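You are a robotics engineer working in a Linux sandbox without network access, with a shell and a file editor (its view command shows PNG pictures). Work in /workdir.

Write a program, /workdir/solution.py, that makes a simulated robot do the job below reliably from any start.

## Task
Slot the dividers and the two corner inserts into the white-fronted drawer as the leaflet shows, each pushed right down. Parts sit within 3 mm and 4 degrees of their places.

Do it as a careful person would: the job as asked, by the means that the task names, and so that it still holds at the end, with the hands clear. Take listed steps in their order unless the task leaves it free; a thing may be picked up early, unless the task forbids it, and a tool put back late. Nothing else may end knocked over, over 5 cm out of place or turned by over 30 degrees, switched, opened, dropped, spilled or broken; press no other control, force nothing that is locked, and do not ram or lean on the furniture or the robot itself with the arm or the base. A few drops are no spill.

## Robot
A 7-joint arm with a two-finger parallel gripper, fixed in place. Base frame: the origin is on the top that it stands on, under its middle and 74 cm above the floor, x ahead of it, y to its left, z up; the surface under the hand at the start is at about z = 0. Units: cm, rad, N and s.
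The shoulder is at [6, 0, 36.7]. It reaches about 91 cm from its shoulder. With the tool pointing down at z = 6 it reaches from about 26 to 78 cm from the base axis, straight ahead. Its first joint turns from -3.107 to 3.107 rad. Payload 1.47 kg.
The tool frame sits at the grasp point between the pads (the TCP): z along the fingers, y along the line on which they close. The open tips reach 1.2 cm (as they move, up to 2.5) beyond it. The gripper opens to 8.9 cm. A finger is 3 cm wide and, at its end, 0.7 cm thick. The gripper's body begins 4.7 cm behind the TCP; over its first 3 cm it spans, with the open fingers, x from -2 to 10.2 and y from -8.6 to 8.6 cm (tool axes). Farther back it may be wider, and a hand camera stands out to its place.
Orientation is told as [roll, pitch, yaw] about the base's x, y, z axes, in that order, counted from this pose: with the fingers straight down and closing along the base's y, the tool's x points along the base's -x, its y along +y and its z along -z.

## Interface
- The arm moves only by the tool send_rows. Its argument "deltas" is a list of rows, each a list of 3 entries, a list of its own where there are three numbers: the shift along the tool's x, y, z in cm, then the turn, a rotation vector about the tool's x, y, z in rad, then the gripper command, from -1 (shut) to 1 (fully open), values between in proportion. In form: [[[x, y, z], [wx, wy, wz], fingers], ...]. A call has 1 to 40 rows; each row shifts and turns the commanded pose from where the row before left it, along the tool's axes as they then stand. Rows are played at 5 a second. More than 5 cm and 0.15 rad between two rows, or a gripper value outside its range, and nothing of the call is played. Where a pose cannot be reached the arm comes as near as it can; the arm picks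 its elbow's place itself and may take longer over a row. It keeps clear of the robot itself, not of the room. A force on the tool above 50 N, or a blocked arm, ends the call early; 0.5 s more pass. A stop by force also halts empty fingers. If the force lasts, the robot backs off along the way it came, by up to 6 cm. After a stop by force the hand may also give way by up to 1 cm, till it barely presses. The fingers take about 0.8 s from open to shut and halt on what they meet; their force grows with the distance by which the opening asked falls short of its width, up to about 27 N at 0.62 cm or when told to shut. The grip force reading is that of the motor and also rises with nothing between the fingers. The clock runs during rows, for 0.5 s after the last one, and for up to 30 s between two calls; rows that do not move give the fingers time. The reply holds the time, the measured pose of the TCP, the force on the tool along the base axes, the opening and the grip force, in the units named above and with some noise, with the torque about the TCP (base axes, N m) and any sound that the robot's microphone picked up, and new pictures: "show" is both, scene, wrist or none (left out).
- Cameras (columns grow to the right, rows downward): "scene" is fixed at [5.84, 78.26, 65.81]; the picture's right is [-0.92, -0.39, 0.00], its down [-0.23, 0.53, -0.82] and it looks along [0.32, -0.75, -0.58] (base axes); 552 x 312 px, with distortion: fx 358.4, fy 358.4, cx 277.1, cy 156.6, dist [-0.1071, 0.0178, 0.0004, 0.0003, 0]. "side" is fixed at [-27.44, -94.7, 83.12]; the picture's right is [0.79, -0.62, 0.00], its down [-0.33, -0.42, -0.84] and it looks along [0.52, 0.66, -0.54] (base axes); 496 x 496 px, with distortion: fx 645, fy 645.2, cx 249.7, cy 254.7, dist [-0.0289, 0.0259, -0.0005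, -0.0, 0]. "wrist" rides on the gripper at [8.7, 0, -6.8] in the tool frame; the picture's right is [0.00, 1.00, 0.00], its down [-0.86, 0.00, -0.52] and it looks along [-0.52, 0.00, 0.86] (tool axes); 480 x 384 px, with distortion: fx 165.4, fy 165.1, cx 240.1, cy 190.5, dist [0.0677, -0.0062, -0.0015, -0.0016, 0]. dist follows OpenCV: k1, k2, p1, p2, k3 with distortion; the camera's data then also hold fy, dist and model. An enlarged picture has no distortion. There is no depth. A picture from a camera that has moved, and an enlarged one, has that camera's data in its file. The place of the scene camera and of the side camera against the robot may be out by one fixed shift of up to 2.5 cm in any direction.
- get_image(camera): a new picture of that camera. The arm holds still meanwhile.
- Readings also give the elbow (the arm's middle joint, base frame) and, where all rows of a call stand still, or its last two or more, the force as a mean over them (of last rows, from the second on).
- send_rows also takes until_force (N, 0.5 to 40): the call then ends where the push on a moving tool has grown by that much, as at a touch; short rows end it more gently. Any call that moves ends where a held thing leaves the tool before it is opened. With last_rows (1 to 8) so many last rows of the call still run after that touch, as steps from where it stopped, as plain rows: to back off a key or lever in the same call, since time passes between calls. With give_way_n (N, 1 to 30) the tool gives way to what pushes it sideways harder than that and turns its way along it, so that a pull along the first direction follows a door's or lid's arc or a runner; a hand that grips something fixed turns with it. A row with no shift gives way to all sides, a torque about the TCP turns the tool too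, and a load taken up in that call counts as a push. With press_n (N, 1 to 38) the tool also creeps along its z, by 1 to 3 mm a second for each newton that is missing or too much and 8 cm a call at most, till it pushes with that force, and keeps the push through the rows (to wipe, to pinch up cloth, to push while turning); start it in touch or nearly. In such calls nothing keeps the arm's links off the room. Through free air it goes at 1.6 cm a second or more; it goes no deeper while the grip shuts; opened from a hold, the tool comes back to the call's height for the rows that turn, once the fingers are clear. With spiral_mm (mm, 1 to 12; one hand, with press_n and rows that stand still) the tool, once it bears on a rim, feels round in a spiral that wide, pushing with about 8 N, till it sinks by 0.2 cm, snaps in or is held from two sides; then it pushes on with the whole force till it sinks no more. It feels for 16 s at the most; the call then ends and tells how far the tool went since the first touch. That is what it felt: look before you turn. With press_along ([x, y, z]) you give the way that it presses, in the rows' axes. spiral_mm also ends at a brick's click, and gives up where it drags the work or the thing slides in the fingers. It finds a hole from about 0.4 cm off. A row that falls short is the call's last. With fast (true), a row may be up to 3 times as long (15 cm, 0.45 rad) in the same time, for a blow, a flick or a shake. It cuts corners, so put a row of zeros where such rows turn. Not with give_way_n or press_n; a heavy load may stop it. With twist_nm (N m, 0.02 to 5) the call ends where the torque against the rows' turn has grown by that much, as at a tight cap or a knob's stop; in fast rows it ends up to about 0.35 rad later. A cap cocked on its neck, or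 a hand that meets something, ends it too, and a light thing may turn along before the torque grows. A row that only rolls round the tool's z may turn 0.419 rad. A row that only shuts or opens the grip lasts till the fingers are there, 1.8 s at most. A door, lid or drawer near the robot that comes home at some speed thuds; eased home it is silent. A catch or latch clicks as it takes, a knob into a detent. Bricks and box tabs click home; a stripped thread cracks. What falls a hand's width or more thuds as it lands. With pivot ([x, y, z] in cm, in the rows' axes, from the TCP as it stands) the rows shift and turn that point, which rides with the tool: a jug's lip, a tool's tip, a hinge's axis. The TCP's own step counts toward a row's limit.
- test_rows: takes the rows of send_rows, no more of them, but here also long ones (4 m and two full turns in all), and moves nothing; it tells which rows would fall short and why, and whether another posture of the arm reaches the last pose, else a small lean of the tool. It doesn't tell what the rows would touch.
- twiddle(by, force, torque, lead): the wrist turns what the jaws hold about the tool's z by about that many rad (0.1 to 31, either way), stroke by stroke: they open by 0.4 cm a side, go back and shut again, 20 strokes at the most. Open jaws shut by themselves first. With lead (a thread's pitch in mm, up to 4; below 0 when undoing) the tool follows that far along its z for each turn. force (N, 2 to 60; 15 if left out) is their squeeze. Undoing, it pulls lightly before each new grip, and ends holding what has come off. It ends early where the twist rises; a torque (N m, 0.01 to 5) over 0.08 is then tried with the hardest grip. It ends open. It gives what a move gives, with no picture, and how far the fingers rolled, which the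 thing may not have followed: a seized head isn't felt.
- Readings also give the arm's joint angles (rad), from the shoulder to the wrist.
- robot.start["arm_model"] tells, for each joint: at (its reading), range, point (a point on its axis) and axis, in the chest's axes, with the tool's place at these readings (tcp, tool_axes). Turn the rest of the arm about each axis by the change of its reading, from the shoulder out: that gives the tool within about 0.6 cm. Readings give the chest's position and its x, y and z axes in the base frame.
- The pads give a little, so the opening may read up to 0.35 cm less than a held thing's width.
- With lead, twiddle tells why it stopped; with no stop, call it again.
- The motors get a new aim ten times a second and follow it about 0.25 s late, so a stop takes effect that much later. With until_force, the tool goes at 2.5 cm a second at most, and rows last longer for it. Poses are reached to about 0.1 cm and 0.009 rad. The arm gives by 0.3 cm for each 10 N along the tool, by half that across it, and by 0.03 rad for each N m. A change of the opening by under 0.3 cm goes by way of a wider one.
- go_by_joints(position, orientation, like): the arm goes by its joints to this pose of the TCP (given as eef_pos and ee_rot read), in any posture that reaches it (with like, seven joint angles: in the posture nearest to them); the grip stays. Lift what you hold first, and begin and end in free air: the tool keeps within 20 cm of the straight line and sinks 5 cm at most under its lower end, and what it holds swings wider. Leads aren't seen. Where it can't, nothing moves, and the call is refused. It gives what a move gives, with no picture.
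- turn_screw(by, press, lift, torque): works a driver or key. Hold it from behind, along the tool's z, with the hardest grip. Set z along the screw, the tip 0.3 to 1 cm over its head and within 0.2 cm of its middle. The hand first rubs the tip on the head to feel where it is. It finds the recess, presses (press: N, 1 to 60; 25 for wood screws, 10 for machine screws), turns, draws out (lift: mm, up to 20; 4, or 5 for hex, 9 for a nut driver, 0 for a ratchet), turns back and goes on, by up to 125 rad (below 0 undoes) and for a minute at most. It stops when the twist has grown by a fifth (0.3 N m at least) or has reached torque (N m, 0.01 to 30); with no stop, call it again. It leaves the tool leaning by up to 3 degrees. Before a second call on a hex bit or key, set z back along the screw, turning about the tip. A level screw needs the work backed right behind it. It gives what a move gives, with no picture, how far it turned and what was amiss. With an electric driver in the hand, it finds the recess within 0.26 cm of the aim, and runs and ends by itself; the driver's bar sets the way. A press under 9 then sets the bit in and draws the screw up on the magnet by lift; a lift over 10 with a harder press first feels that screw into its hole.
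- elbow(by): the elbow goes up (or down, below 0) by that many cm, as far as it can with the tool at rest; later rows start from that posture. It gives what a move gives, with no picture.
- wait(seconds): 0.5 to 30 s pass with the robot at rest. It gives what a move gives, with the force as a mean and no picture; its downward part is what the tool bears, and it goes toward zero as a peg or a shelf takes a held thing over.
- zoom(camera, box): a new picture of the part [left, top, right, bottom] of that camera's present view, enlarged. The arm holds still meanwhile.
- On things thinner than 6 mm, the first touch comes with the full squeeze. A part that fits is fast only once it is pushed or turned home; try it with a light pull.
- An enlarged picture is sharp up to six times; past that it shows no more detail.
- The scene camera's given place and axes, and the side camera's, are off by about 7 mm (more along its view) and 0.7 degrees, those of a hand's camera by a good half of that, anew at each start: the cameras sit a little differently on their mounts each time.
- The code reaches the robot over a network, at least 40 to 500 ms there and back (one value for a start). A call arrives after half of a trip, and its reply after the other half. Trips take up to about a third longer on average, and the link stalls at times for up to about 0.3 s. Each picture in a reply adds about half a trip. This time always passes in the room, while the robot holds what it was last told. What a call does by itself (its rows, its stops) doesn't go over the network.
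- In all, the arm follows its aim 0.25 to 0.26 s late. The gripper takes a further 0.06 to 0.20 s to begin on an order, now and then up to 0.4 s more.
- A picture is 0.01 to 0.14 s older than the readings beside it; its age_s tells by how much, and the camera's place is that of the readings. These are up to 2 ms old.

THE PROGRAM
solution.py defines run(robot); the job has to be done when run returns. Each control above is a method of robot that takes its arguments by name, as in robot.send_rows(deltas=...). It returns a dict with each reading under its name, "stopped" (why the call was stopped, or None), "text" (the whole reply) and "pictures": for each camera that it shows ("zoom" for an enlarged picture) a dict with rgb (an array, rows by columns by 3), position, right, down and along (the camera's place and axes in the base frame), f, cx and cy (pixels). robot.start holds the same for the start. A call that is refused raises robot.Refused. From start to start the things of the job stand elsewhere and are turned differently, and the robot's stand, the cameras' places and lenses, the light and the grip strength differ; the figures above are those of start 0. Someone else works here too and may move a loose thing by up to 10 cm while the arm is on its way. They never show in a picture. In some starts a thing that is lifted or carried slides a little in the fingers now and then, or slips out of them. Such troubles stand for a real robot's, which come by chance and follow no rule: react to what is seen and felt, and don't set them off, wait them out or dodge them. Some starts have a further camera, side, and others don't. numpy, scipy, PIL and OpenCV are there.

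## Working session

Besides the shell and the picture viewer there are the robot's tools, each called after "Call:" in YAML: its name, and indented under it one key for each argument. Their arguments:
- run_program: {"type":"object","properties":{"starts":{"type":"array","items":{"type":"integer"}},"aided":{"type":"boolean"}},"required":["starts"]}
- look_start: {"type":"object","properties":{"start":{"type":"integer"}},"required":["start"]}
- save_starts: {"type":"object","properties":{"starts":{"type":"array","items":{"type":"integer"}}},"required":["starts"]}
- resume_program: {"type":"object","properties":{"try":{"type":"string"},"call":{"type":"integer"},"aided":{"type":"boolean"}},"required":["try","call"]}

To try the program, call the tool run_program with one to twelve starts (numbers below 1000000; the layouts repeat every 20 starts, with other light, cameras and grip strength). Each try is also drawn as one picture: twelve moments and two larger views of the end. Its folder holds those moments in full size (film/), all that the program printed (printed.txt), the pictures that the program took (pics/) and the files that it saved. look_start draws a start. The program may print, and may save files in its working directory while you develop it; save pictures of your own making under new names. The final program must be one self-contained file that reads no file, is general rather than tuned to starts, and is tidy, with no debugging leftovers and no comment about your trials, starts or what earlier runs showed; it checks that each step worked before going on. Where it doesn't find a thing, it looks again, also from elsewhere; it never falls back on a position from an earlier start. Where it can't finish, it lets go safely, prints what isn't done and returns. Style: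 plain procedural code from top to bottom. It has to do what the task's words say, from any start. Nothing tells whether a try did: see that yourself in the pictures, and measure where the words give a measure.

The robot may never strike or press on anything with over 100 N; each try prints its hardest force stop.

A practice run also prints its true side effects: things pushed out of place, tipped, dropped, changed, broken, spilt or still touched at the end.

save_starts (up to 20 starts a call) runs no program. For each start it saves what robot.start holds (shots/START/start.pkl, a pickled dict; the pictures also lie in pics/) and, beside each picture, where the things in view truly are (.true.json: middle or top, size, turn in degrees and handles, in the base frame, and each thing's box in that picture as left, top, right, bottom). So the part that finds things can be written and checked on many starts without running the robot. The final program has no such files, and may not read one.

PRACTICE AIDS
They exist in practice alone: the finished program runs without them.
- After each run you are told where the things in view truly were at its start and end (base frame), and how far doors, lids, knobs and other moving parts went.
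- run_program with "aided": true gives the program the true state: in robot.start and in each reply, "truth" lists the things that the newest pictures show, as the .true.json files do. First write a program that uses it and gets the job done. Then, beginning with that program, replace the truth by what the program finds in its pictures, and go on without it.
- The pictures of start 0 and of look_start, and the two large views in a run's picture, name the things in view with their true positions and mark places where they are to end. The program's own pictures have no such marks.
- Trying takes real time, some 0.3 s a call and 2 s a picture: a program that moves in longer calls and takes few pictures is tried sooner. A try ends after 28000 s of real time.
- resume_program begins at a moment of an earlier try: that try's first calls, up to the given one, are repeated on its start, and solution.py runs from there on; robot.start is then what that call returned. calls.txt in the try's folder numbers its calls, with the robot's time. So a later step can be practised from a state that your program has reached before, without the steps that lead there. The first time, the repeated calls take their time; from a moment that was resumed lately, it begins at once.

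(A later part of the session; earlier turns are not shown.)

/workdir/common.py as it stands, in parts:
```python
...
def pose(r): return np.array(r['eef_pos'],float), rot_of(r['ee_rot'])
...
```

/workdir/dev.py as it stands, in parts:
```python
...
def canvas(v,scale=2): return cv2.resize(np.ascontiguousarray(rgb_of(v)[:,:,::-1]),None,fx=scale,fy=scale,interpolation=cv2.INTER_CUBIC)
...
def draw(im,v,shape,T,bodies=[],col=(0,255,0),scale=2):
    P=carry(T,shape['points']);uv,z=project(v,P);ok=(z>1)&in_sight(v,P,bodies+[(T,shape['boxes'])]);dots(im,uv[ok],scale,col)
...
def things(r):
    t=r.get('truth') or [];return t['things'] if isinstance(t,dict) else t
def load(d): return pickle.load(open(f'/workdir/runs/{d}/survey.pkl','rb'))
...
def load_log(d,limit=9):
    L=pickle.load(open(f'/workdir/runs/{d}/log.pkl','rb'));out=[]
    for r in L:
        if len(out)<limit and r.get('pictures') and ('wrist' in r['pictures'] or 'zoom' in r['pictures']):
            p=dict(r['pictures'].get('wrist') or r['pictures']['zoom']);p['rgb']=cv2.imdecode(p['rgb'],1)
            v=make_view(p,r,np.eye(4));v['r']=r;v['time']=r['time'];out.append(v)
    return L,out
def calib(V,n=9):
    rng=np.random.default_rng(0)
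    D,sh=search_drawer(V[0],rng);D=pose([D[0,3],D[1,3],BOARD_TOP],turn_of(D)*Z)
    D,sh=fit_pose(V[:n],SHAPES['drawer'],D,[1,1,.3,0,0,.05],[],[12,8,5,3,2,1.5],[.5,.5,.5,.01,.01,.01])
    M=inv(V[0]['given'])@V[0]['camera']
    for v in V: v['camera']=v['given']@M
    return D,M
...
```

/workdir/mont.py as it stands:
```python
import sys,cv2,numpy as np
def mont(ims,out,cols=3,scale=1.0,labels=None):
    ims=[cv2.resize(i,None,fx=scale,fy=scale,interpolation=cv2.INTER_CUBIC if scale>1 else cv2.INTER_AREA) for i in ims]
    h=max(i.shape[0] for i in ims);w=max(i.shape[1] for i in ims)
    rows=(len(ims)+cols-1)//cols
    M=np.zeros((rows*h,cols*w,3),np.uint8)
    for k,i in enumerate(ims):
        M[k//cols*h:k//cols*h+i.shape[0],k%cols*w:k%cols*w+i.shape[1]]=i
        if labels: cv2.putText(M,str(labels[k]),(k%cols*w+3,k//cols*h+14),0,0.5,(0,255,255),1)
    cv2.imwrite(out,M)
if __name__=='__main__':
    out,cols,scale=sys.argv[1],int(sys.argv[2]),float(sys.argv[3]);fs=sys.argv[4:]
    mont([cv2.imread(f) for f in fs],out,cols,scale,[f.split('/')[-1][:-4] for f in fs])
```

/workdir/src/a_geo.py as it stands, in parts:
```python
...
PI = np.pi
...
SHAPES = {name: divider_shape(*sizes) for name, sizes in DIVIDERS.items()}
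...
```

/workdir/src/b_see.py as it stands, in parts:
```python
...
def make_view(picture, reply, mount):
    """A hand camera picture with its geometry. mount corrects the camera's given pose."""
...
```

```bash
cd /workdir && cat > t54.py <<'E'
import pickle,glob,numpy as np
for f in sorted(glob.glob('runs/02[239]*/log.pkl')+glob.glob('runs/03*/log.pkl')):
    L=pickle.load(open(f,'rb'))
    R=[r for r in L if 'joint angles' in r and r['call']=='send_rows' and r['joint angles'][3]>3.0 and r['eef_pos'][2]<10]
    if R:
        r=max(R,key=lambda r:r['joint angles'][3]);print(f[5:16],r['eef_pos'],np.round(r['joint angles'],2),sum('blocked' in (r['stopped'] or '') for r in R))
print(pickle.load(open('shots/0/start.pkl','rb'))['arm_model'])
E
python3 t54.py
```

```text
022_start33 [28.34, 3.42, 8.46] [-0.39 -0.07  0.67  3.08  0.35  0.13  1.5 ] 2
022_start35 [28.34, 3.3, 9.61] [-0.06 -0.15  0.28  3.09  0.22  0.2   1.58] 0
022_start36 [28.39, 3.24, 9.63] [-0.35 -0.16  0.66  3.08  0.48  0.22  1.41] 2
022_start37 [28.3, -1.71, 9.64] [-0.52 -0.17  0.62  3.09  0.47  0.22  1.2 ] 2
022_start38 [28.31, 3.39, 9.62] [ 0.06 -0.15  0.13  3.1   0.1   0.19  1.66] 0
022_start39 [28.33, -6.67, 8.83] [-0.31 -0.07  0.03  3.07  0.    0.14  1.28] 0
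022_start41 [18.59, 7.17, 7.63] [ 2.66 -0.18 -1.7   3.05  1.96 -0.19 -1.  ] 0
022_start43 [28.34, -1.61, 9.62] [-0.52 -0.17  0.62  3.09  0.48  0.22  1.19] 2
022_start44 [28.45, 8.36, 9.63] [ 0.28 -0.11  0.1   3.05  0.06  0.2   1.88] 0
023_start34 [28.32, 3.25, 9.62] [ 0.18 -0.15 -0.06  3.1  -0.05  0.19  1.74] 0
023_start41 [28.45, -6.61, 9.62] [-0.26 -0.12 -0.04  3.07 -0.02  0.2   1.3 ] 0
023_start45 [28.35, -6.71, 9.63] [-0.6  -0.13  0.4   3.07  0.25  0.2   1.12] 0
023_start46 [28.35, 3.33, 9.64] [ 0.18 -0.15 -0.05  3.1  -0.04  0.19  1.75] 0
023_start47 [28.31, 3.26, 9.64] [ 0.14 -0.15  0.    3.1   0.02  0.19  1.7 ] 0
023_start49 [28.4, -3.11, 9.64] [ 0.79 -0.26 -1.22  3.04 -0.9   0.31 -1.12] 0
023_start50 [28.37, -6.62, 9.63] [-0.55 -0.13  0.34  3.07  0.22  0.2   1.14] 0
023_start51 [28.25, 3.29, 9.62] [ 0.06 -0.15  0.12  3.1   0.1   0.19  1.66] 0
023_start52 [28.39, 6.71, 8.04] [ 0.24 -0.02  0.06  3.06  0.    0.09  1.86] 0
023_start53 [28.3, 3.4, 9.62] [ 0.19 -0.15 -0.05  3.1  -0.04  0.19  1.74] 0
029_start80 [28.29, -3.1, 9.62] [ 0.   -0.15 -0.2   3.1  -0.16  0.19 -1.6 ] 0
029_start81 [28.33, -6.83, 9.61] [-0.2  -0.13 -0.12  3.07 -0.07  0.19  1.31] 0
029_start82 [28.38, -3.09, 9.63] [ 0.04 -0.15 -0.25  3.09 -0.19  0.2  -1.59] 0
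029_start83 [28.38, -1.72, 9.63] [-0.06 -0.15 -0.03  3.1  -0.02  0.19  1.5 ] 0
029_start84 [28.32, 8.47, 9.63] [ 0.27 -0.11  0.12  3.06  0.06  0.2   1.89] 0
029_start85 [28.39, -6.61, 9.65] [-0.23 -0.13 -0.08  3.07 -0.05  0.2   1.32] 0
030_start86 [28.34, 3.45, 9.63] [-0.07 -0.15  0.31  3.09  0.23  0.2   1.57] 0
030_start87 [28.4, 3.31, 9.63] [ 0.12 -0.15  0.03  3.1   0.04  0.19  1.69] 0
030_start90 [28.29, -6.69, 9.63] [-0.26 -0.13 -0.05  3.08 -0.04  0.19  1.3 ] 0
030_start91 [28.24, 3.22, 9.63] [ 0.12 -0.15  0.04  3.1   0.04  0.19  1.68] 0
030_start92 [28.42, -8.15, 9.64] [-0.04 -0.12 -0.38  3.05 -0.21  0.2  -1.78] 0
030_start93 [28.28, 3.24, 9.63] [ 0.14 -0.15  0.    3.1   0.01  0.19  1.7 ] 3
030_start94 [28.26, 1.71, 9.44] [ 0.32 -0.15 -0.35  3.1  -0.28  0.19  1.83] 0
030_start95 [28.24, 3.32, 9.65] [ 0.18 -0.15 -0.05  3.1  -0.04  0.19  1.74] 0
030_start96 [28.34, 3.4, 9.63] [ 0.17 -0.15 -0.03  3.1  -0.03  0.2   1.74] 0
030_start97 [28.4, -1.66, 9.63] [-0.1  -0.15  0.03  3.1   0.02  0.2   1.48] 0
{'at': [1.29329, -0.51644, -0.75677, 2.22721, -0.35762, 1.32156, -2.44468], 'range': [[-3.05433, 3.05433], [-2.02458, 2.05949], [-3.05433, 3.05433], [-0.05236, 3.15905], [-3.05433, 3.05433], [-1.65806, 3.10669], [-3.05433, 3.05433]], 'point': [[6.0, 0.0, 0.0], [6.0, 0.0, 0.0], [2.04, -13.91, 25.48], [6.41, -11.71, 27.37], [34.97, 8.68, 25.97], [34.97, 8.68, 25.97], [40.8, 13.57, 16.28]], 'axis': [[0.0, 0.0, 1.0], [-0.9617, 0.274, 0.0], [-0.1353, -0.4749, 0.8696], [-0.5357, 0.7734, 0.339], [0.7429, 0.6225, -0.2462], [-0.6423, 0.7664, -0.0003], [0.0005, 0.0001, -1.0]], 'slides': [False, False, False, False, False, False, False], 'tcp': [40.8, 13.57, 1.3], 'tool_axes': [[-1.0, -0.0006, -0.0005], [-0.0006, 1.0, 0.0001], [0.0005, 0.0001, -1.0]]}
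```

```bash
cd /workdir && cat > t55.py <<'E'
import pickle,glob,numpy as np,collections
C=collections.Counter()
for f in sorted(glob.glob('runs/029*/log.pkl')+glob.glob('runs/03*/log.pkl')):
    L=pickle.load(open(f,'rb'))
    for r in L:
        if r['call']=='send_rows' and r['args'].get('until_force') in(2,6):
            s='force' in (r['stopped'] or '');C[r['args']['until_force'],s]+=1
            if s: print(f[5:16],r['time'],r['eef_pos'],r['force'],r['args'],r['stopped'][:20])
print(C)
E
python3 t55.py
```

```text
029_start85 602.5 [43.46, -6.29, 13.62] [0.8, 0.2, -0.3] {'until_force': 2} stopped in row 12: t
029_start85 607.5 [43.49, -6.46, 13.64] [-0.1, 0.5, -0.8] {'until_force': 2} stopped in row 3: th
029_start85 612.1 [43.49, -6.47, 13.45] [0.1, -0.4, -1.4] {'until_force': 2} stopped in row 3: th
030_start93 423.5 [28.43, 3.44, 14.09] [0.0, 0.0, 0.3] {'until_force': 2} stopped in row 7: th
030_start93 428.8 [28.46, 3.4, 13.7] [-0.9, 1.1, -0.5] {'until_force': 2} stopped in row 2: th
030_start93 434.1 [28.26, 3.26, 13.6] [0.5, 0.1, 0.3] {'until_force': 2} stopped in row 3: th
030_start93 439.5 [28.32, 3.32, 13.46] [-0.3, -0.8, 1.1] {'until_force': 2} stopped in row 3: th
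030_start93 444.9 [28.32, 3.04, 13.43] [-0.5, 0.7, -0.4] {'until_force': 2} stopped in row 3: th
030_start94 109.0 [34.42, -15.57, 13.11] [0.2, 1.2, -0.4] {'until_force': 2} stopped in row 10: t
030_start94 120.1 [34.55, -15.55, 13.11] [-1.2, 1.0, -0.4] {'until_force': 2} stopped in row 3: th
030_start94 131.2 [34.23, -15.52, 13.19] [0.8, -0.1, -1.3] {'until_force': 2} stopped in row 4: th
030_start94 138.2 [34.52, -15.51, 13.14] [0.0, -0.3, -0.9] {'until_force': 2} stopped in row 4: th
030_start94 145.6 [34.24, -15.53, 13.29] [0.1, 0.4, -0.3] {'until_force': 2} stopped in row 4: th
030_start94 245.2 [34.6, -15.45, 13.1] [0.4, 0.5, -0.6] {'until_force': 2} stopped in row 3: th
030_start94 251.8 [34.27, -15.5, 13.13] [2.0, -0.5, -0.4] {'until_force': 2} stopped in row 4: th
030_start94 261.9 [34.58, -15.49, 13.38] [0.0, -1.0, -0.9] {'until_force': 2} stopped in row 3: th
030_start94 268.1 [34.43, -15.4, 13.37] [1.3, -1.3, -0.1] {'until_force': 2} stopped in row 4: th
030_start95 244.3 [40.37, -5.59, 13.31] [-0.1, -0.3, -0.4] {'until_force': 2} stopped in row 3: th
Counter({(2, False): 258, (6, False): 200, (2, True): 18})
```

```bash
cd /workdir && sed -n '/^white/,/inspect/p' runs/029_start85/log.txt | cut -c1-150; sed -n '/^long/,/^medium/p' runs/030_start95/log.txt | cut -c1-150;  grep -h "cup in hand" runs/029*/log.txt runs/030*/log.txt | sed 's/at .*ypr//' | cut -c1-100 | awk '{split($0,a,"err \\["); split(a[2],b,"]"); split(b[1],c," "); if (c[1]^2+c[2]^2+c[3]^2>0.03 || $4<0.5) print}'
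```

```text
white 570.0
  confirm 1 0.53 0.78 at [40.7 21.3  4. ] ypr [-109    0    0] err [0.11 0.01 0.05] true yaw 71 tilt 0
  hover 0.13 585.5 slant 0.0 grasp [0.  0.  2.8] 5.4 7.2 to [43.48 -6.48  4.85]
  confirm 2 0.35 0.8 at [40.7 21.3  4. ] ypr [-109    0    0] err [0.08 0.03 0.05] true yaw 71 tilt 0
  drawer [-0.02 -0.13] -0.07 0.76
  in hand at [43.7 -6.6 13.9] ypr [-90   0   0] err [0.   0.02 0.03] true yaw 90 tilt 0
  cup in hand 0.51 at [43.7 -6.9 14.8] ypr [-90  -3   0] err [ 0.   -0.28  0.93] true yaw 90 tilt 0
  sink 5 2.49 [0.01, -0.01, 0.02]
  sink 5 2.51 [0.05, 0.0, 0.03]
  sink 5 0.59 [-0.26, 0.0, 0.04]
  sink 2.5 0.14 [-0.03, 0.0, 0.03]
  sink 8 0.64 [-0.03, 0.0, -0.07]
  before at [43.5 -6.6  4.8] ypr [-90   0   0] err [-0.1  -0.23  0.05] true yaw 90 tilt 0
  after [-0.9, 2.1, 3.6] [ 0.17  0.36 -0.03] at [43.5 -6.6  4.8] ypr [-90   0   0] err [-0.1  -0.23  0.05] true yaw 90 tilt 0
  pressed -0.01 638.4
  inspect lengthwise 0.83 0.07
long 205.1
  confirm 1 0.31 0.74 at [ 33.4 -30.8   3.7] ypr [0 0 0] err [-0.07 -0.01 -0.01] true yaw 0 tilt 0
  hover 0.12 215.1 slant 0.0 grasp [2.3  0.   2.05] 0.6 1.7999999999999998 to [40.31 -7.99  4.49]
  confirm 2 0.13 0.74 at [ 33.5 -30.8   3.7] ypr [0 0 0] err [-0.04  0.01 -0.01] true yaw 0 tilt 0
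  drawer [-0.01  0.03] -0.03 0.83
  in hand at [40.4 -8.  13.5] ypr [90  0  0] err [-0.    0.03  0.2 ] true yaw 90 tilt 4
  sink 5 -0.01 [-0.05, 0.07, 0.07]
  sink 8 2.27 [-0.04, 0.01, 0.06]
  sink 5 -0.08 [-0.16, -0.06, 0.11]
  sink 4 0.07 [-0.01, 0.02, 0.02]
  pressed -0.02 260.3
medium 260.3
  cup in hand 0.49  [-90   0   0] err [ 0.02 -0.06  0.1 ] true yaw -90 tilt 0
  cup in hand 0.56  [-90  -1   0] err [0.01 0.18 0.45] true yaw -90 tilt 0
  cup in hand 0.64  [90  0  0] err [-0.04 -0.09  0.16] true yaw -90 tilt 0
  cup in hand 0.49  [90  0  0] err [-0.04 -0.02  0.11] true yaw -90 tilt 0
  cup in hand 0.51  [-90  -3   0] err [ 0.   -0.28  0.93] true yaw 90 tilt 0
  cup in hand 0.55  [90  4  0] err [-0.01 -0.11  0.54] true yaw 90 tilt 0
  cup in hand 0.49  [-90   1   0] err [ 0.01 -0.16 -0.06] true yaw -90 tilt 0
  cup in hand 0.69  [90 -1  0] err [-0.   -0.11 -0.14] true yaw 90 tilt 0
  cup in hand 0.64  [-90  -1   0] err [0.05 0.14 0.3 ] true yaw 90 tilt 0
  cup in hand 0.74  [90  0  0] err [-0.03 -0.14 -0.15] true yaw -90 tilt 0
  cup in hand 0.62  [-90   0   0] err [-0.03 -0.16  0.07] true yaw 90 tilt 0
  cup in hand 0.63  [90  3  0] err [ 0.03 -0.32  0.79] true yaw 90 tilt 0
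  cup in hand 0.53  [90 -5  0] err [-0.04  0.23  0.86] true yaw 90 tilt 0
```

```bash
cd /workdir && cat > t56.py <<'E'
from dev import *
import re
out=[]
for f in sorted(glob.glob('runs/02[3-9]_*/log.pkl')+glob.glob('runs/03*/log.pkl')):
    d=f.split('/')[1]
    if d.startswith(('025','027')): continue
    L=pickle.load(open(f,'rb'))
    idx=[k for k,r in enumerate(L) if r['call']=='note' and 'cup in hand' in r['text']]
    if not idx: continue
    c=f'runs/{d}/cal.pkl'
    if not os.path.exists(c):
        _,V=load_log(d);D,M=calib(V);pickle.dump((D,M,None),open(c,'wb'))
    D,M,_=pickle.load(open(c,'rb'))
    for k in idx:
        r=next(L[j] for j in range(k,0,-1) if L[j].get('pictures'))
        p=dict(r['pictures']['wrist']);p['rgb']=cv2.imdecode(p['rgb'],1);v=make_view(p,r,M);v['image']=v['image'].astype(np.uint8)
        t=min((t for t in things(r) if t['name']=='corner insert'),key=lambda t:np.linalg.norm(np.array(t['centre'])-r['eef_pos']))
        err=np.array(re.search(r'err \[(.*?)\]',L[k-1]['text']).group(1).split(),float)
        T=v['tool']@pose(turn=PI*X);T[:3,3]=t['centre']
        out.append(dict(run=d,view=v,true=T,err=err,tilt=t['tilt'],kind='white' if T[1,3]>D[1,3] else 'teal',D=D))
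pickle.dump(out,open('inhand.pkl','wb'));print(len(out))
ims=[]
for c in [c for c in out if c['run'] in('029_start85','029_start84','030_start90')]:
    v=c['view'];im=canvas(v,2);draw(im,v,SHAPES[c['kind']],c['true']);ims.append(im[200:640,280:680])
cv2.imwrite('v/inhand.png',np.vstack([np.hstack(ims[:3]),np.hstack(ims[3:6])]))
E
OMP_NUM_THREADS=1 timeout 560 python3 t56.py
```

```text
46
```

View /workdir/v/inhand.png

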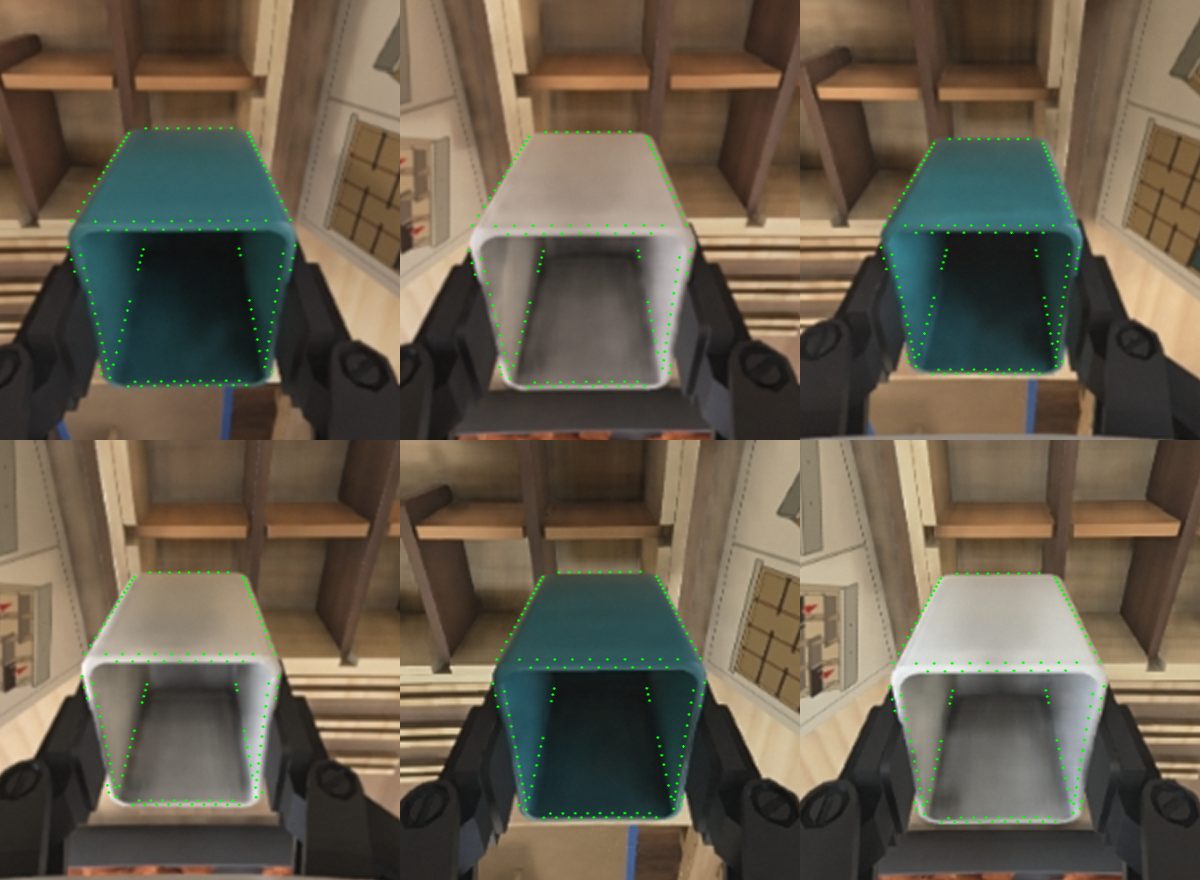

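```bash
cd /workdir && wc -l src/*.py && cat src/g_job.py
```

```text
  305 src/a_geo.py
  127 src/b_see.py
  195 src/c_find.py
  259 src/d_arm.py
  254 src/e_world.py
  291 src/f_plan.py
  328 src/g_job.py
 1759 total


# ---------------------------------------------------------------- taking and placing

def holding(job, grasp):
    return 0.8 * grasp["width"] - 0.25 < job["reply"]["opening"] < grasp["width"] + 0.35


def grip_and_lift(job, grasp):
    """Shut the fingers and lift a little, so that a part held askew can swing square. Tells whether it is held."""
    start = job["aim"]
    set_grip(job, 0)
    for height in (1.5, 3.5, 6):
        if job["reply"]["opening"] < 0.25 or not feel(job, raised(start, height), 15, 0.5) or holding(job, grasp):
            break
    if holding(job, grasp):
        return True
    note("  EMPTY", job["reply"]["opening"])
    if job["reply"]["opening"] > 0.25:
        feel(job, start, 4, 0.5)
    release(job, grasp["opening"])
    return False


def pick_up(job, part, option, views):
    """Take a part and carry it to over its new place. Tells whether the hand is there with it."""
    path = travel(job, hover_over(part["pose"] @ option["tool"]), OPEN if part["shape"]["cup"] else option["opening"],
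                  option["plans"])
    note("  hover", round(option["effort"], 2), job["reply"]["time"], "slant", np.degrees(PI - tilt_of(job["aim"])).round(),
         "grasp", option["tool"][:3, 3], option["width"], option["opening"], "to", option["end"][:3, 3])
    if part["settled"] and not confirm(job, views + [picture(job)], part):
        return False
    tool, part["settled"] = part["pose"] @ option["tool"], False
    part["misses"].append(tool)
    job["grip"] = grip_for(option["opening"])
    if not feel(job, backed(tool, 4.5), 6, 0.5):
        return False
    feel(job, tool, 4, 0.5)
    miss = (inv(tool) @ tool_of(job["reply"]))[:3, 3]
    if np.linalg.norm(miss) > 0.6:
        note("  BLOCKED", miss)
        move(job, [backed(tool, 4.5)], 2, rest=0)
        return False
    option["held"] = pose(-miss * [1, 0, 1]) @ option["held"]
    if not grip_and_lift(job, option):
        return False
    part["misses"].clear()
    return haul(job, part, option, [raised(job["aim"], path[1][2, 3] - job["aim"][2, 3]), *path[1:-1]])


def haul(job, part, grasp, path):
    """Carry the held part along a path. Where the arm can't, take it back. Tells whether it got there."""
    start, ahead = job["aim"], path
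    for _ in range(2):
        arrived = move(job, ahead, rest=3)
        if arrived or job["reply"]["stopped"] or not holding(job, grasp):
            break
        job["reply"] = job["robot"].elbow(by=10)
        ahead = ahead[np.argmin([np.abs(goal - job["aim"]).sum() for goal in ahead]):]
    unfold(job)
    part["pose"] = job["aim"] @ grasp["held"]
    if not holding(job, grasp):
        note("  LOST", job["reply"]["opening"], job["reply"]["eef_pos"], job["reply"]["time"])
        return False
    if not arrived:
        note("  SHORT")
        move(job, path[np.argmin([np.abs(goal - job["aim"]).sum() for goal in path])::-1])
        set_down(job, part, grasp, raised(start, -1.5) @ grasp["held"])
    return arrived


def release(job, opening):
    set_grip(job, opening)
    move(job, [backed(job["aim"], 4.5)], 2, rest=0)


def set_down(job, part, grasp, end):
    """Lower the held part till it rests at about the pose end, and let it go."""
    goal = end @ inv(grasp["held"])
    if creep(job, raised(goal, 1.8), 5):
        feel(job, raised(goal, -1.5), 5, 0.3)
    note("  set down", round(height_over(job, goal), 2), job["reply"]["opening"])
    release(job, grasp["opening"])
    part["pose"] = end


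def put_aside(job, part, grasp):
    """Stand the held part on the board again. It is carried high, as it may hang crooked."""
    move(job, [raised(job["aim"], 2)])
    start, bodies = job["aim"] @ grasp["held"], obstacles(job, part)
    ends = [end for end in upright_places(job, part) if can_set_down(part["shape"], grasp, end, bodies)]
    if not ends:
        raise Stuck(f"there is no room to put the {part['kind']} part down")
    angles = np.array([job["reply"]["joint angles"]])
    end, path = min(((end, plan) for end in ends for plan in carry_plans(part["shape"], grasp, start, end, 4)),
                    key=lambda pair: effort(job["arm"], angles, pair[1])[0] + 0.01 * len(pair[1]))
    if haul(job, part, grasp, path[1:-1]):
        set_down(job, part, grasp, end)


def shove(job, part, tool, shift, drag):
    """Move a part with the fingertips: bear lightly on its top and drag it, or push it from behind."""
    note("  SHOVE", "drag" if drag else "push", tool[:3, 3], np.degrees(slant_of(tool)).round(), shift)
    travel(job, hover_over(tool), 0, [[tool, pose(shift) @ tool]])
    unfold(job)
    part["misses"].append(tool)
    if feel(job, backed(tool, 4.5), 6, 0.5):
        free = feel(job, backed(tool, -1.4 if drag else 0), 2.5, 0.3)
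        start = job["aim"]
        if drag and not free and height_over(job, tool) < 0.6:
            move(job, [pose(shift) @ start], 0.3, press_n=3)
        elif free and not drag:
            feel(job, pose(shift) @ start, 4, 0.3)
            move(job, [pose(-0.4 * unit(shift)) @ job["aim"]], rest=0)
        part["pose"] = pose((job["aim"] - start)[:3, 3]) @ part["pose"]
        note("  shoved", (job["aim"] - start)[:3, 3], job["reply"]["force"])
        move(job, [backed(job["aim"], 4.5)], 2, rest=0)
    part["settled"] = False
    find_drawer_again(job)


def aim_at_seat(job, part, option):
    """With the part held over the drawer, see where both now are. Gives the tool's pose for the part right down."""
    shape, seat = part["shape"], inv(job["drawer"]) @ option["end"]
    for _ in range(3):
        view = picture(job)
        T, part["pose"] = view["tool"] @ option["held"], None
        if not check_drawer(job, view, (T, shape)):
            return None
        note("  in hand", terr(job, part, T))
        if shape["cup"]:
            T, share = max((fit_pose([view], shape, T @ pose(slid * X), [0.3, 0, 0.3, 0, 0.05, 0], [], [10, 6, 3, 2])
                            for slid in (0, -1, 1, -2, 2, -3, 3)), key=lambda fit: fit[1])
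            note("  cup in hand", round(share, 2), terr(job, part, T))
            if share > 0.4:
                option["held"] = inv(view["tool"]) @ T
        goal = job["drawer"] @ seat @ inv(option["held"])
        if np.linalg.norm((goal - job["aim"])[:2, 3]) < 1.5:
            return goal
        move(job, [raised(goal, height_over(job, goal))], rest=3)
    return None


def sink(job, grasp, goal, forces, step):
    """Lower the held part toward the tool's pose goal, harder if it rubs. Gives how far above that it ends."""
    for force in forces:
        if not holding(job, grasp) or feel(job, goal, force, step) or height_over(job, goal) < 0.3:
            break
    note("  sink", force, round(height_over(job, goal), 2), job["reply"]["wrist_torque"])
    return height_over(job, goal)


def lower_in(job, part, grasp, goal):
    """Feed the held part into the drawer, toward the tool's pose goal. Tells whether it went in.

    Where it catches, it may have slid in the fingers, so it is tried a little to either side.
    """
    mouth = RIM - FLOOR
    lowest = tip_reach(grasp["width"]) + 0.4 - grasp["tool"][2, 3] + CUP[2] / 2 if part["shape"]["cup"] else -0.1
    for shift in (0, 0.25, -0.25, 0.5, -0.5):
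        aim = goal @ pose(shift * X)
        creep(job, raised(aim, mouth + 0.4), 2)
        inside = (sink(job, grasp, raised(aim, mouth - 1.8), (2.5, 5), 0.2) < 0.4
                  and sink(job, grasp, raised(aim, lowest), (4, 8), 0.4) < 1.2)
        if inside or not holding(job, grasp):
            return inside
        move(job, [raised(aim, mouth + 0.8)], 1)
    return False


def pressing_pose(part, yaw):
    """The tool's pose and opening with the fingertips on a part that is right down in its seat."""
    shape = part["shape"]
    opening = 4.0 if shape["cup"] else 0.0
    place = carry(part["pose"], [HANDLES[part["kind"]][0], 0, shape["half"][2] + tip_reach(opening)])
    return hand_pose(place, yaw), opening


def centre_cup(job, part):
    """With the fingertips on a cup's rim, slide it against the drawer's side, then back by half its play."""
    outward, start = job["drawer"][:3, 1] * np.sign(part["seat"][1]), job["aim"]
    note("  before", picture(job) and terr(job, part, part["pose"]))
    move(job, [pose(shift * outward) @ start for shift in (0, 0, 0, 0.65, 0.65, 0.65, 0.22)], 0.1, press_n=3)
    note("  after", job["reply"]["force"], (job["aim"] - start)[:3, 3], picture(job) and terr(job, part, part["pose"]))


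def press_home(job, part, yaw):
    """Push a part in its seat right down with the fingertips, and note whether it then is as low as it should be."""
    top, opening = pressing_pose(part, yaw)
    set_grip(job, opening)
    move(job, [raised(top, height_over(job, top))], 1, rest=0)
    for force in (8, 8, 15):
        feel(job, raised(top, -0.6), force, 0.4)
        height = height_over(job, top)
        if height < 0.2:
            break
    part.update(fitted=-0.35 < height < 0.2, settled=False)
    if part["fitted"] and part["shape"]["cup"]:
        centre_cup(job, part)
    move(job, [raised(job["aim"], 5)], 2.5, rest=0)
    note("  pressed", round(height, 2), job["reply"]["time"])


def insert(job, part, option):
    """Put the part that is held over the drawer into its seat, or else back on the board."""
    goal = aim_at_seat(job, part, option)
    if goal is not None and lower_in(job, part, option, goal):
        set_grip(job, option["width"] + (0.8 if part["shape"]["cup"] else 1.2))
        move(job, [raised(job["aim"], 3 if part["shape"]["cup"] else 4.5)], 2.5, rest=0)
        part["pose"] = goal @ option["held"]
        press_home(job, part, yaw_of(goal))
    elif holding(job, option):
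        note("  WON'T GO")
        put_aside(job, part, option)
        if goal is None:
            find_drawer_again(job)


def seat_around(job, part):
    """The seat that a part is already partly in, if any."""
    for seat in seats_of(job, part):
        gap = inv(seat) @ part["pose"]
        if np.linalg.norm(gap[:2, 3]) < 0.8 and gap[2, 3] < RIM - FLOOR - 1 and np.linalg.norm(turn_of(gap)) < 0.2:
            return seat
    return None


def press_again(job, part, seat):
    """Bring the hand from elsewhere to a part that is in its seat, and push the part right down."""
    part["pose"] = seat
    yaw = yaw_of(seat) + PI * (seat[:3, 0] @ ((job["drawer"] - seat)[:3, 3] + X) < 0)
    top, opening = pressing_pose(part, yaw)
    travel(job, raised(top, 7), opening, [[top]])
    unfold(job)
    press_home(job, part, yaw)


def rearrange(job, part, views):
    """Take one step toward standing up a part that can't go into the drawer as it lies.

    Gives the part to go on with: a twin takes over its seat where that makes room around it.
    """
    grasps, places = other_grasps(job, part["shape"], part["pose"]), resting_places(job, part)
    if option := plan_regrasp(job, part, part["pose"], grasps, places):
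        note("  REGRASP")
        if pick_up(job, part, option, views):
            set_down(job, part, option, option["end"])
    elif twin := handier_twin(job, part):
        note("  TWIN")
        twin["seat"], part["seat"] = part["seat"], None
        return twin
    elif option := plan_shove(job, part, grasps, places):
        shove(job, part, **option)
    else:
        note("  NO PLAN")
        part.update(settled=False, misses=[])
    return part


def fit_part(job, part):
    """Look where the part is and take the next step toward its seat, until it is right down in it."""
    pressed = False
    for _ in range(24):
        note(part["kind"], job["reply"]["time"])
        views = locate(job, part)
        seat = None if pressed else seat_around(job, part)
        pressed = seat is not None
        if pressed:
            press_again(job, part, seat)
        elif option := choose(job, part, part["pose"], insertions(job, part)):
            if pick_up(job, part, option, views):
                insert(job, part, option)
        else:
            part = rearrange(job, part, views)
        if part["fitted"]:
            return
    raise Stuck(f"the {part['kind']} part can't be brought into its place")


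def next_part(job, kind):
    """Of the parts of a kind that have no seat yet, the one nearest the drawer."""
    loose = [part for part in job["parts"] if part["kind"] == kind and part["seat"] is None]
    return min(loose, key=lambda part: np.inf if part["pose"] is None else abs((part["pose"] - job["drawer"])[1, 3]))


def inspect(job):
    """Look at the filled drawer. Feel for each part that doesn't seem right down, and fit it anew if need be."""
    views = [look(job, job["drawer"] @ hand_pose([x, y, 18], 0, 0.4)) for x, y in ((-3, 9), (3, 4), (3, -4), (-3, -9))]
    T, share = fit_pose(views, SHAPES["drawer"], job["drawer"], DRAWER_SLACK, solids(known(job)[1:]), [6, 3, 2])
    if share > 0.4:
        move_drawer(job, T)
    for part in job["parts"]:
        seat = min(seats_of(job, part), key=lambda seat: np.abs(seat - part["pose"]).sum())
        T, share = refine(job, views, part, seat, False)
        rise = (carry(T, part["shape"]["points"]) - carry(seat, part["shape"]["points"]))[:, 2].max()
        note("  inspect", part["kind"], round(share, 2), round(rise, 2))
        if share < 0.25 or rise > 0.3:
            press_again(job, part, seat)
            if not part["fitted"]:
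                fit_part(job, part)


def withdraw(job):
    """Lower what the hand may still hold till it rests, let go, and lift the hand clear."""
    if job["grip"] == -1 and job["reply"]["opening"] > 0.25:
        feel(job, raised(job["aim"], BOARD_TOP + 2 - job["aim"][2, 3]), 4)
        release(job, job["reply"]["opening"] + 1.2)
    move(job, [at_least(free_height(job) + 8, job["aim"])])


def run(robot):
    parts = [dict(kind=kind, shape=SHAPES[kind], pose=None, home=None, seat=None, settled=False, fitted=False,
                  misses=[]) for kind, *_ in LEAFLET]
    job = dict(robot=robot, reply=robot.start, aim=tool_of(robot.start), grip=1.0, arm=arm_model(robot.start),
               parts=parts, mount=np.eye(4), board=pose(BOARD_TOP * Z), rng=np.random.default_rng(0), shunned=[])
    try:
        survey(job)
        for kind, *seat in LEAFLET:
            part = next_part(job, kind)
            part["seat"] = seat
            fit_part(job, part)
        inspect(job)
    except (Stuck, robot.Refused) as reason:
        note("STUCK", reason)
        left = ", ".join(part["kind"] for part in parts if not part["fitted"])
        print(f"Stopped: {reason}. Not fitted: {left or 'none'}.")
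    withdraw(job)
    note("end", verdict(job))
```

```bash
cd /workdir && cat src/d_arm.py && cat mk.sh final.py ed.py s1.sh s2.sh
```

```text
# ---------------------------------------------------------------- the arm's posture

def arm_model(start):
    """The arm's geometry, with joint ranges that keep it off its stops, off itself and high over the table."""
    model = start["arm_model"]
    low, high = np.array(model["range"]).T + [[0.3], [-0.3]]
    low[1:5], high[1:5] = (-1.2, -2.2, 0.5, -2.2), (1.2, 2.2, 2.85, 2.2)
    return dict(axis=unit(np.array(model["axis"])), point=np.array(model["point"]), at=np.array(model["at"]),
                tool=frame(model["tcp"], model["tool_axes"]), low=low, high=high,
                chest=frame(start["chest position"], start["chest axes"]))


def arm_state(arm, angles):
    """The tool's poses and Jacobians (in m and rad) for a stack of joint angles."""
    T, joints = np.tile(arm["chest"], (len(angles), 1, 1)), []
    for axis, point, turns in zip(arm["axis"], arm["point"], (angles - arm["at"]).T):
        joints.append((T[:, :3, :3] @ axis, carry(T, [point])[:, 0]))
        T = T @ pose(point, np.outer(turns, axis)) @ pose(-point)
    T = T @ arm["tool"]
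    return T, np.stack([np.hstack([np.cross(axis, T[:, :3, 3] - point) / 100, axis]) for axis, point in joints], -1)


def track(arm, angles, goal, rounds=3):
    """The joint angles that the arm comes to on its way to a goal, and by how much they miss it."""
    for _ in range(rounds):
        T, J = arm_state(arm, angles)
        turn = Rotation.from_matrix(goal[:3, :3] @ np.swapaxes(T[:, :3, :3], 1, 2)).as_rotvec()
        miss = np.hstack([(goal[:3, 3] - T[:, :3, 3]) / 100, turn])
        across = np.swapaxes(J, 1, 2)
        step = (across @ np.linalg.solve(J @ across + 1e-4 * np.eye(6), miss[..., None]))[..., 0]
        angles = angles + step / np.maximum(np.abs(step).max(1, keepdims=True) / 0.3, 1)
    return angles, np.linalg.norm(miss, axis=1)


def cramp(arm, tools):
    """By how much the wrist is too near the shoulder with the tool at these poses."""
    offset = backed(tools, 22)[..., :2, 3] - arm["point"][1, :2]
    return np.maximum(25 - np.linalg.norm(offset, axis=-1), 0)


def strain(arm, angles):
    """How far postures pass the joints' ranges, or lean the upper arm far to the left."""
    beyond = np.maximum(arm["low"] - angles, angles - arm["high"]).max(-1)
    lean = np.sin(angles[..., 1]) * (np.sin(angles[..., 0]) - 0.3 * np.cos(angles[..., 0]))
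    return np.maximum(np.maximum(beyond, 1.5 * (lean - 0.42)), 0)


def postures(arm, goal, rng, count):
    """Joint angles that put the tool at the goal, with the elbow leaning more or less to either side."""
    bearing = np.arctan2(goal[1, 3], goal[0, 3] - arm["point"][0, 0])
    arm_roll, wrist_roll = rng.uniform(-2.1, 2.1, (2, count))
    seeds = [bearing, 0, 0, 2.6, 0, 0.4, 0] + rng.normal(size=(count, 7)) * [0.3, 0.3, 0, 0.2, 0, 0.6, 0]
    seeds[:, 0] -= arm_roll
    seeds[:, 1], seeds[:, 2], seeds[:, 4] = -0.3 * arm_roll * wrist_roll, arm_roll, wrist_roll
    seeds[:, 6] = (bearing - yaw_of(goal) - 0.7 * wrist_roll + PI) % (2 * PI) - PI
    angles, miss = track(arm, seeds, goal, 14)
    return angles[(miss < 0.002) & (strain(arm, angles) < 0.15)]


def effort(arm, angles, path):
    """How hard a path is from each of the postures: joints that race, come near their stops or fall short."""
    worst = np.zeros((3, len(angles)))
    for goal in path:
        before = angles
        angles, miss = track(arm, angles, goal)
        worst = np.maximum(worst, [np.abs(angles - before).max(1), 2 * strain(arm, angles), 30 * miss])
    return worst.sum(0)


def free_height(job):
    """The height at which the empty hand clears all parts. One that has gone astray may stick up a good way."""
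    astray = 15 if "drawer" in job else 0
    tops = [astray if part["pose"] is None else carry(part["pose"], part["shape"]["points"])[:, 2].max()
            for part in job["parts"]]
    return max(ALOFT, max(tops) + 5.5)


def at_least(height, T):
    return raised(T, max(height - T[2, 3], 0))


def hazard(job, starts, ends):
    """The cost of straight ways of the joints: their length, the hand's straying from free air, refused postures."""
    angles = np.linspace(*np.broadcast_arrays(starts, ends), 12)
    corners = [[0, -5.2, 2], [0, 5.2, 2], [0, -8.6, -5], [0, 8.6, -5], [11.8, 0, -6.2], [11.8, 0, -10.5]]
    x, y, z = carry(arm_state(job["arm"], angles.reshape(-1, 7))[0], corners).T
    stray = np.max([free_height(job) - 3.5 - z, x - 47 - 0.45 * np.minimum(z, 25), 17 - x, z - 55,
                    np.minimum(np.abs(y - job["board"][1, 3]) - 49, 20 - z)], 0)
    stray = np.maximum(stray, 0).max(0).reshape(angles.shape[:-1]).mean(0)
    shunned = sum(np.exp(-((angles[1:] - posture) ** 2).sum(-1) / 0.1).max(0) for posture in job["shunned"])
    return 0.5 * stray + shunned + 0.015 * np.abs(ends - starts).max(-1)


def plan_route(job, goal, plans):
    """Plan a way of the joints to free air at or above the goal, to arrive in a posture that suits one of the plans.

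    A plan is a list of goals to go through from there. Gives the postures on
    the way, that plan and its cost.
    """
    arm, rng, now = job["arm"], job["rng"], np.array(job["reply"]["joint angles"])
    goal = at_least(free_height(job), goal)
    lasts = postures(arm, goal, rng, 150)
    if not len(lasts):
        return [], plans[0], np.inf
    efforts = np.array([effort(arm, lasts, path_through(goal, plan, 2.0)) for plan in plans])
    best = np.argsort(efforts.min(0) + 0.01 * np.abs(lasts - now).max(1))[:25]
    lasts, efforts = lasts[best], efforts[:, best]
    y = (job["aim"][1, 3] + goal[1, 3]) / 2
    hubs = np.vstack([now] + [postures(arm, hand_pose([38, y, z], yaw), rng, 12)
                              for z in (free_height(job) + 8, 34) for yaw in (-1.2, 0, 1.2)])
    costs = hazard(job, now, hubs)[:, None] + hazard(job, hubs[:, None], lasts) + efforts.min(0)
    hub, last = np.unravel_index(costs.argmin(), costs.shape)
    route = [posture for a, b in ((now, hubs[hub]), (hubs[hub], lasts[last]))
             for posture in np.linspace(a, b, 1 + int(np.ceil(np.abs(b - a).max() / 1.0)))[1:]]
    return route, plans[efforts[:, last].argmin()], costs.min()


# ---------------------------------------------------------------- moving

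def go_by_joints(job, goal, like):
    """Go to the goal in about that posture. Tells whether the arm got there."""
    orientation = Rotation.from_matrix((goal @ pose(turn=PI * Y))[:3, :3]).as_euler("xyz")
    try:
        job["reply"] = job["robot"].go_by_joints(position=goal[:3, 3].tolist(), orientation=orientation.tolist(),
                                                 like=np.asarray(like, float).tolist())
    except job["robot"].Refused as why:
        note("     ! refused", goal[:3, 3], np.array(like), np.array(job["reply"]["joint angles"]), why)
        return False
    job["aim"] = tool_of(job["reply"]) if job["reply"]["stopped"] else goal
    return not job["reply"]["stopped"]


def between(start, goal, share):
    return pose(share * (goal - start)[:3, 3]) @ start @ pose(turn=share * turn_of(inv(start) @ goal))


def path_through(start, goals, step):
    """Poses in straight lines from start through the goals, a row apart."""
    path = [start]
    for goal in goals:
        start = path[-1]
        gap = inv(start) @ goal
        n = int(np.ceil(max(np.linalg.norm(gap[:3, 3]) / step, np.linalg.norm(turn_of(gap)) / 0.12, 0.5)))
        path += [between(start, goal, k / n) for k in range(1, n + 1)]
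    return path


def ways(start, goal):
    """Lists of goals that lead from start to the goal. Where the hand has far to turn, it may turn either way."""
    if abs(turn_of(goal @ inv(start))[2]) < 1.7:
        return [[goal]]
    middle = between(start, goal, 0.5)
    return [[middle, goal], [turned(middle, PI * Z), goal]]


def move(job, goals, step=3.5, rest=2, **options):
    """Move the tool through the goals. Tells whether it got to the last without a stop.

    job["aim"] follows the robot's commanded pose, from which the next rows count.
    """
    path = path_through(job["aim"], goals, step)
    path += path[-1:] * rest
    for first in range(0, len(path) - 1, 40):
        piece = path[first:first + 41]
        steps = [inv(a) @ b for a, b in zip(piece, piece[1:])]
        rows = [[step[:3, 3].tolist(), turn_of(step).tolist(), job["grip"]] for step in steps]
        reply = job["reply"] = job["robot"].send_rows(deltas=rows, **options)
        tool = tool_of(reply)
        if "row's line" in (reply["stopped"] or ""):
            passed = np.array(path_through(piece[0], piece[1:], 0.05))
            job["aim"] = passed[np.argmin(np.linalg.norm(passed[:, :3, 3] - tool[:3, 3], axis=1))]
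            return False
        if reply["stopped"] or "press_n" in options or any(key.startswith("out of reach") for key in reply):
            job["aim"] = tool
            return False
        job["aim"] = piece[-1]
    return True


def set_grip(job, opening):
    """Open the fingers to a width, or with 0 shut them. Gives the width that they come to."""
    job["grip"] = grip_for(opening)
    move(job, [job["aim"]], rest=3)
    return job["reply"]["opening"]


def grip_for(opening):
    return float(np.clip(opening / 4.43 - 1, -1, 1))


def feel(job, goal, force, step=0.4):
    """Move to the goal, but stop at a touch. Tells whether the way was free."""
    return move(job, [goal], step, rest=1, until_force=force)


def creep(job, goal, force):
    """Come slowly to the goal through free air, and take out what the readings show to be amiss."""
    for _ in range(3):
        if not feel(job, goal, force, 0.3):
            return False
        miss = inv(goal) @ tool_of(job["reply"])
        shift, turn = miss[:3, 3] * 0.4, turn_of(miss) * (np.abs(turn_of(miss)) > 0.0055)
        job["aim"] = goal @ pose(shift, turn)
        if np.linalg.norm(miss[:2, 3]) < 0.12 and not turn.any():
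            break
    return True


def unfold(job):
    """Where the arm is folded tight, lift the elbow, so that the forearm stays off the shoulder."""
    if job["reply"]["joint angles"][3] > 2.9:
        job["reply"] = job["robot"].elbow(by=10)


def height_over(job, T):
    """How far the tool is above the pose T."""
    return job["reply"]["eef_pos"][2] - T[2, 3]


def rise(job):
    if job["aim"][2, 3] < free_height(job) - 0.1:
        move(job, [at_least(free_height(job), job["aim"])], rest=0)


def travel(job, goal, opening, plans=([],)):
    """Take the empty hand to a goal aloft, in a posture that suits one of the plans for later. Gives that plan."""
    rise(job)
    for _ in range(5):
        route, plan, _ = plan_route(job, goal, plans)
        for posture in route:
            if not go_by_joints(job, arm_state(job["arm"], posture[None])[0][0], posture):
                job["shunned"].append(posture)
                break
        else:
            break
    job["grip"] = grip_for(opening)
    move(job, [at_least(free_height(job), goal), goal], rest=3)
    return plan


def picture(job):
    return make_view(job["robot"].get_image(camera="wrist")["pictures"]["wrist"], job["reply"], job["mount"])


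def closeup(job, view, spot, radius):
    """An enlarged picture of what the hand camera's present view shows around a spot."""
    pixel, depth = project(view, spot)
    size = np.array(view["image"].shape[1::-1])
    half = np.clip(view["f"][0] * radius / depth / size[1], 0.1, 0.4) * size
    corner = np.clip(pixel - half, 0, size - 1 - 2 * half)
    reply = job["robot"].zoom(camera="wrist", box=[int(edge) for edge in (*corner, *(corner + 2 * half))])
    return make_view(reply["pictures"]["zoom"], job["reply"], job["mount"])


def look(job, goal):
    travel(job, at_least(free_height(job), goal), OPEN)
    return picture(job)
#!/bin/bash
# usage: mk.sh [drop probability] [run case-number to resume]
cd /workdir; cat src/*.py devlog.py | sed "s/^DROPS=0.0/DROPS=${1:-0.0}/" > solution.py
if [ -n "$2" ]; then python3 - $2 $3 <<'P'
import pickle,base64,sys
L=pickle.load(open(f'runs/{sys.argv[1]}/log.pkl','rb'));n=0;cases=[]
for r in L:
    if r['call']=='case': cases.append((n,r))
    elif r['call']!='note': n+=1
n,c=cases[int(sys.argv[2])];print('case after about',n,'calls, time',c['time'])
s=open('solution.py').read().replace('RESUME=None','RESUME=%r'%base64.b64encode(pickle.dumps(c)));open('solution.py','w').write(s)
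P
fi
python3 -c "import solution" && wc -l solution.py
# builds the final program from src: removes the note(...) statements
import ast,glob,sys
src=''.join(open(f).read() for f in sorted(glob.glob('/workdir/src/*.py')))
lines=src.split('\n');drop=set()
for node in ast.walk(ast.parse(src)):
    if isinstance(node,ast.Expr) and isinstance(node.value,ast.Call) and getattr(node.value.func,'id','')=='note':
        drop|=set(range(node.lineno-1,node.end_lineno))
out='\n'.join(l for k,l in enumerate(lines) if k not in drop).replace('.Refused as why:','.Refused:')
ast.parse(out)
for w in('note(','terr(','verdict','truth','open(','pickle'): assert w not in out,w
open(sys.argv[1] if len(sys.argv)>1 else '/workdir/solution.py','w').write(out)
print(len(out.split('\n')),'lines; longest',max(map(len,out.split('\n'))))
def sub(f,*pairs):
    s=open(f).read()
    for a,b in pairs:
        assert s.count(a)==1,(f,a,s.count(a))
        s=s.replace(a,b)
    open(f,'w').write(s)
def cut(f,a,b,new):
    s=open(f).read();i=s.index(a);j=s.index(b,i) if b else len(s)
    open(f,'w').write(s[:i]+new+s[j:])
#!/bin/bash
# summary of notable events: s1.sh RUN
for d in runs/$1_start*; do echo "== ${d#runs/}"; grep -E "LOST|EMPTY|BLOCKED|STUCK|REGRASP|SHOVE|shoved|set down|SHORT|WON|search|VERDICT|DROP|Error|! (send|go_)" $d/log.txt | sed 's/stopped in row//; s/the commanded pose is now.*\[\] //' | cut -c1-${2:-170} | awk '!s[substr($0,1,12)]++ || s[substr($0,1,12)]<='${3:-3}; done
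#!/bin/bash
# condensed log: s2.sh RUN_startN
grep -vE "^found|^  confirm|^  drawer|^  in hand|^overview|^  down|the held thing left" runs/$1/log.txt | sed 's/stopped in row//; s/true yaw/ty/; s/ypr //; s/\.7999999999999998/.8/; s/  */ /g' | cut -c1-${2:-150}
```

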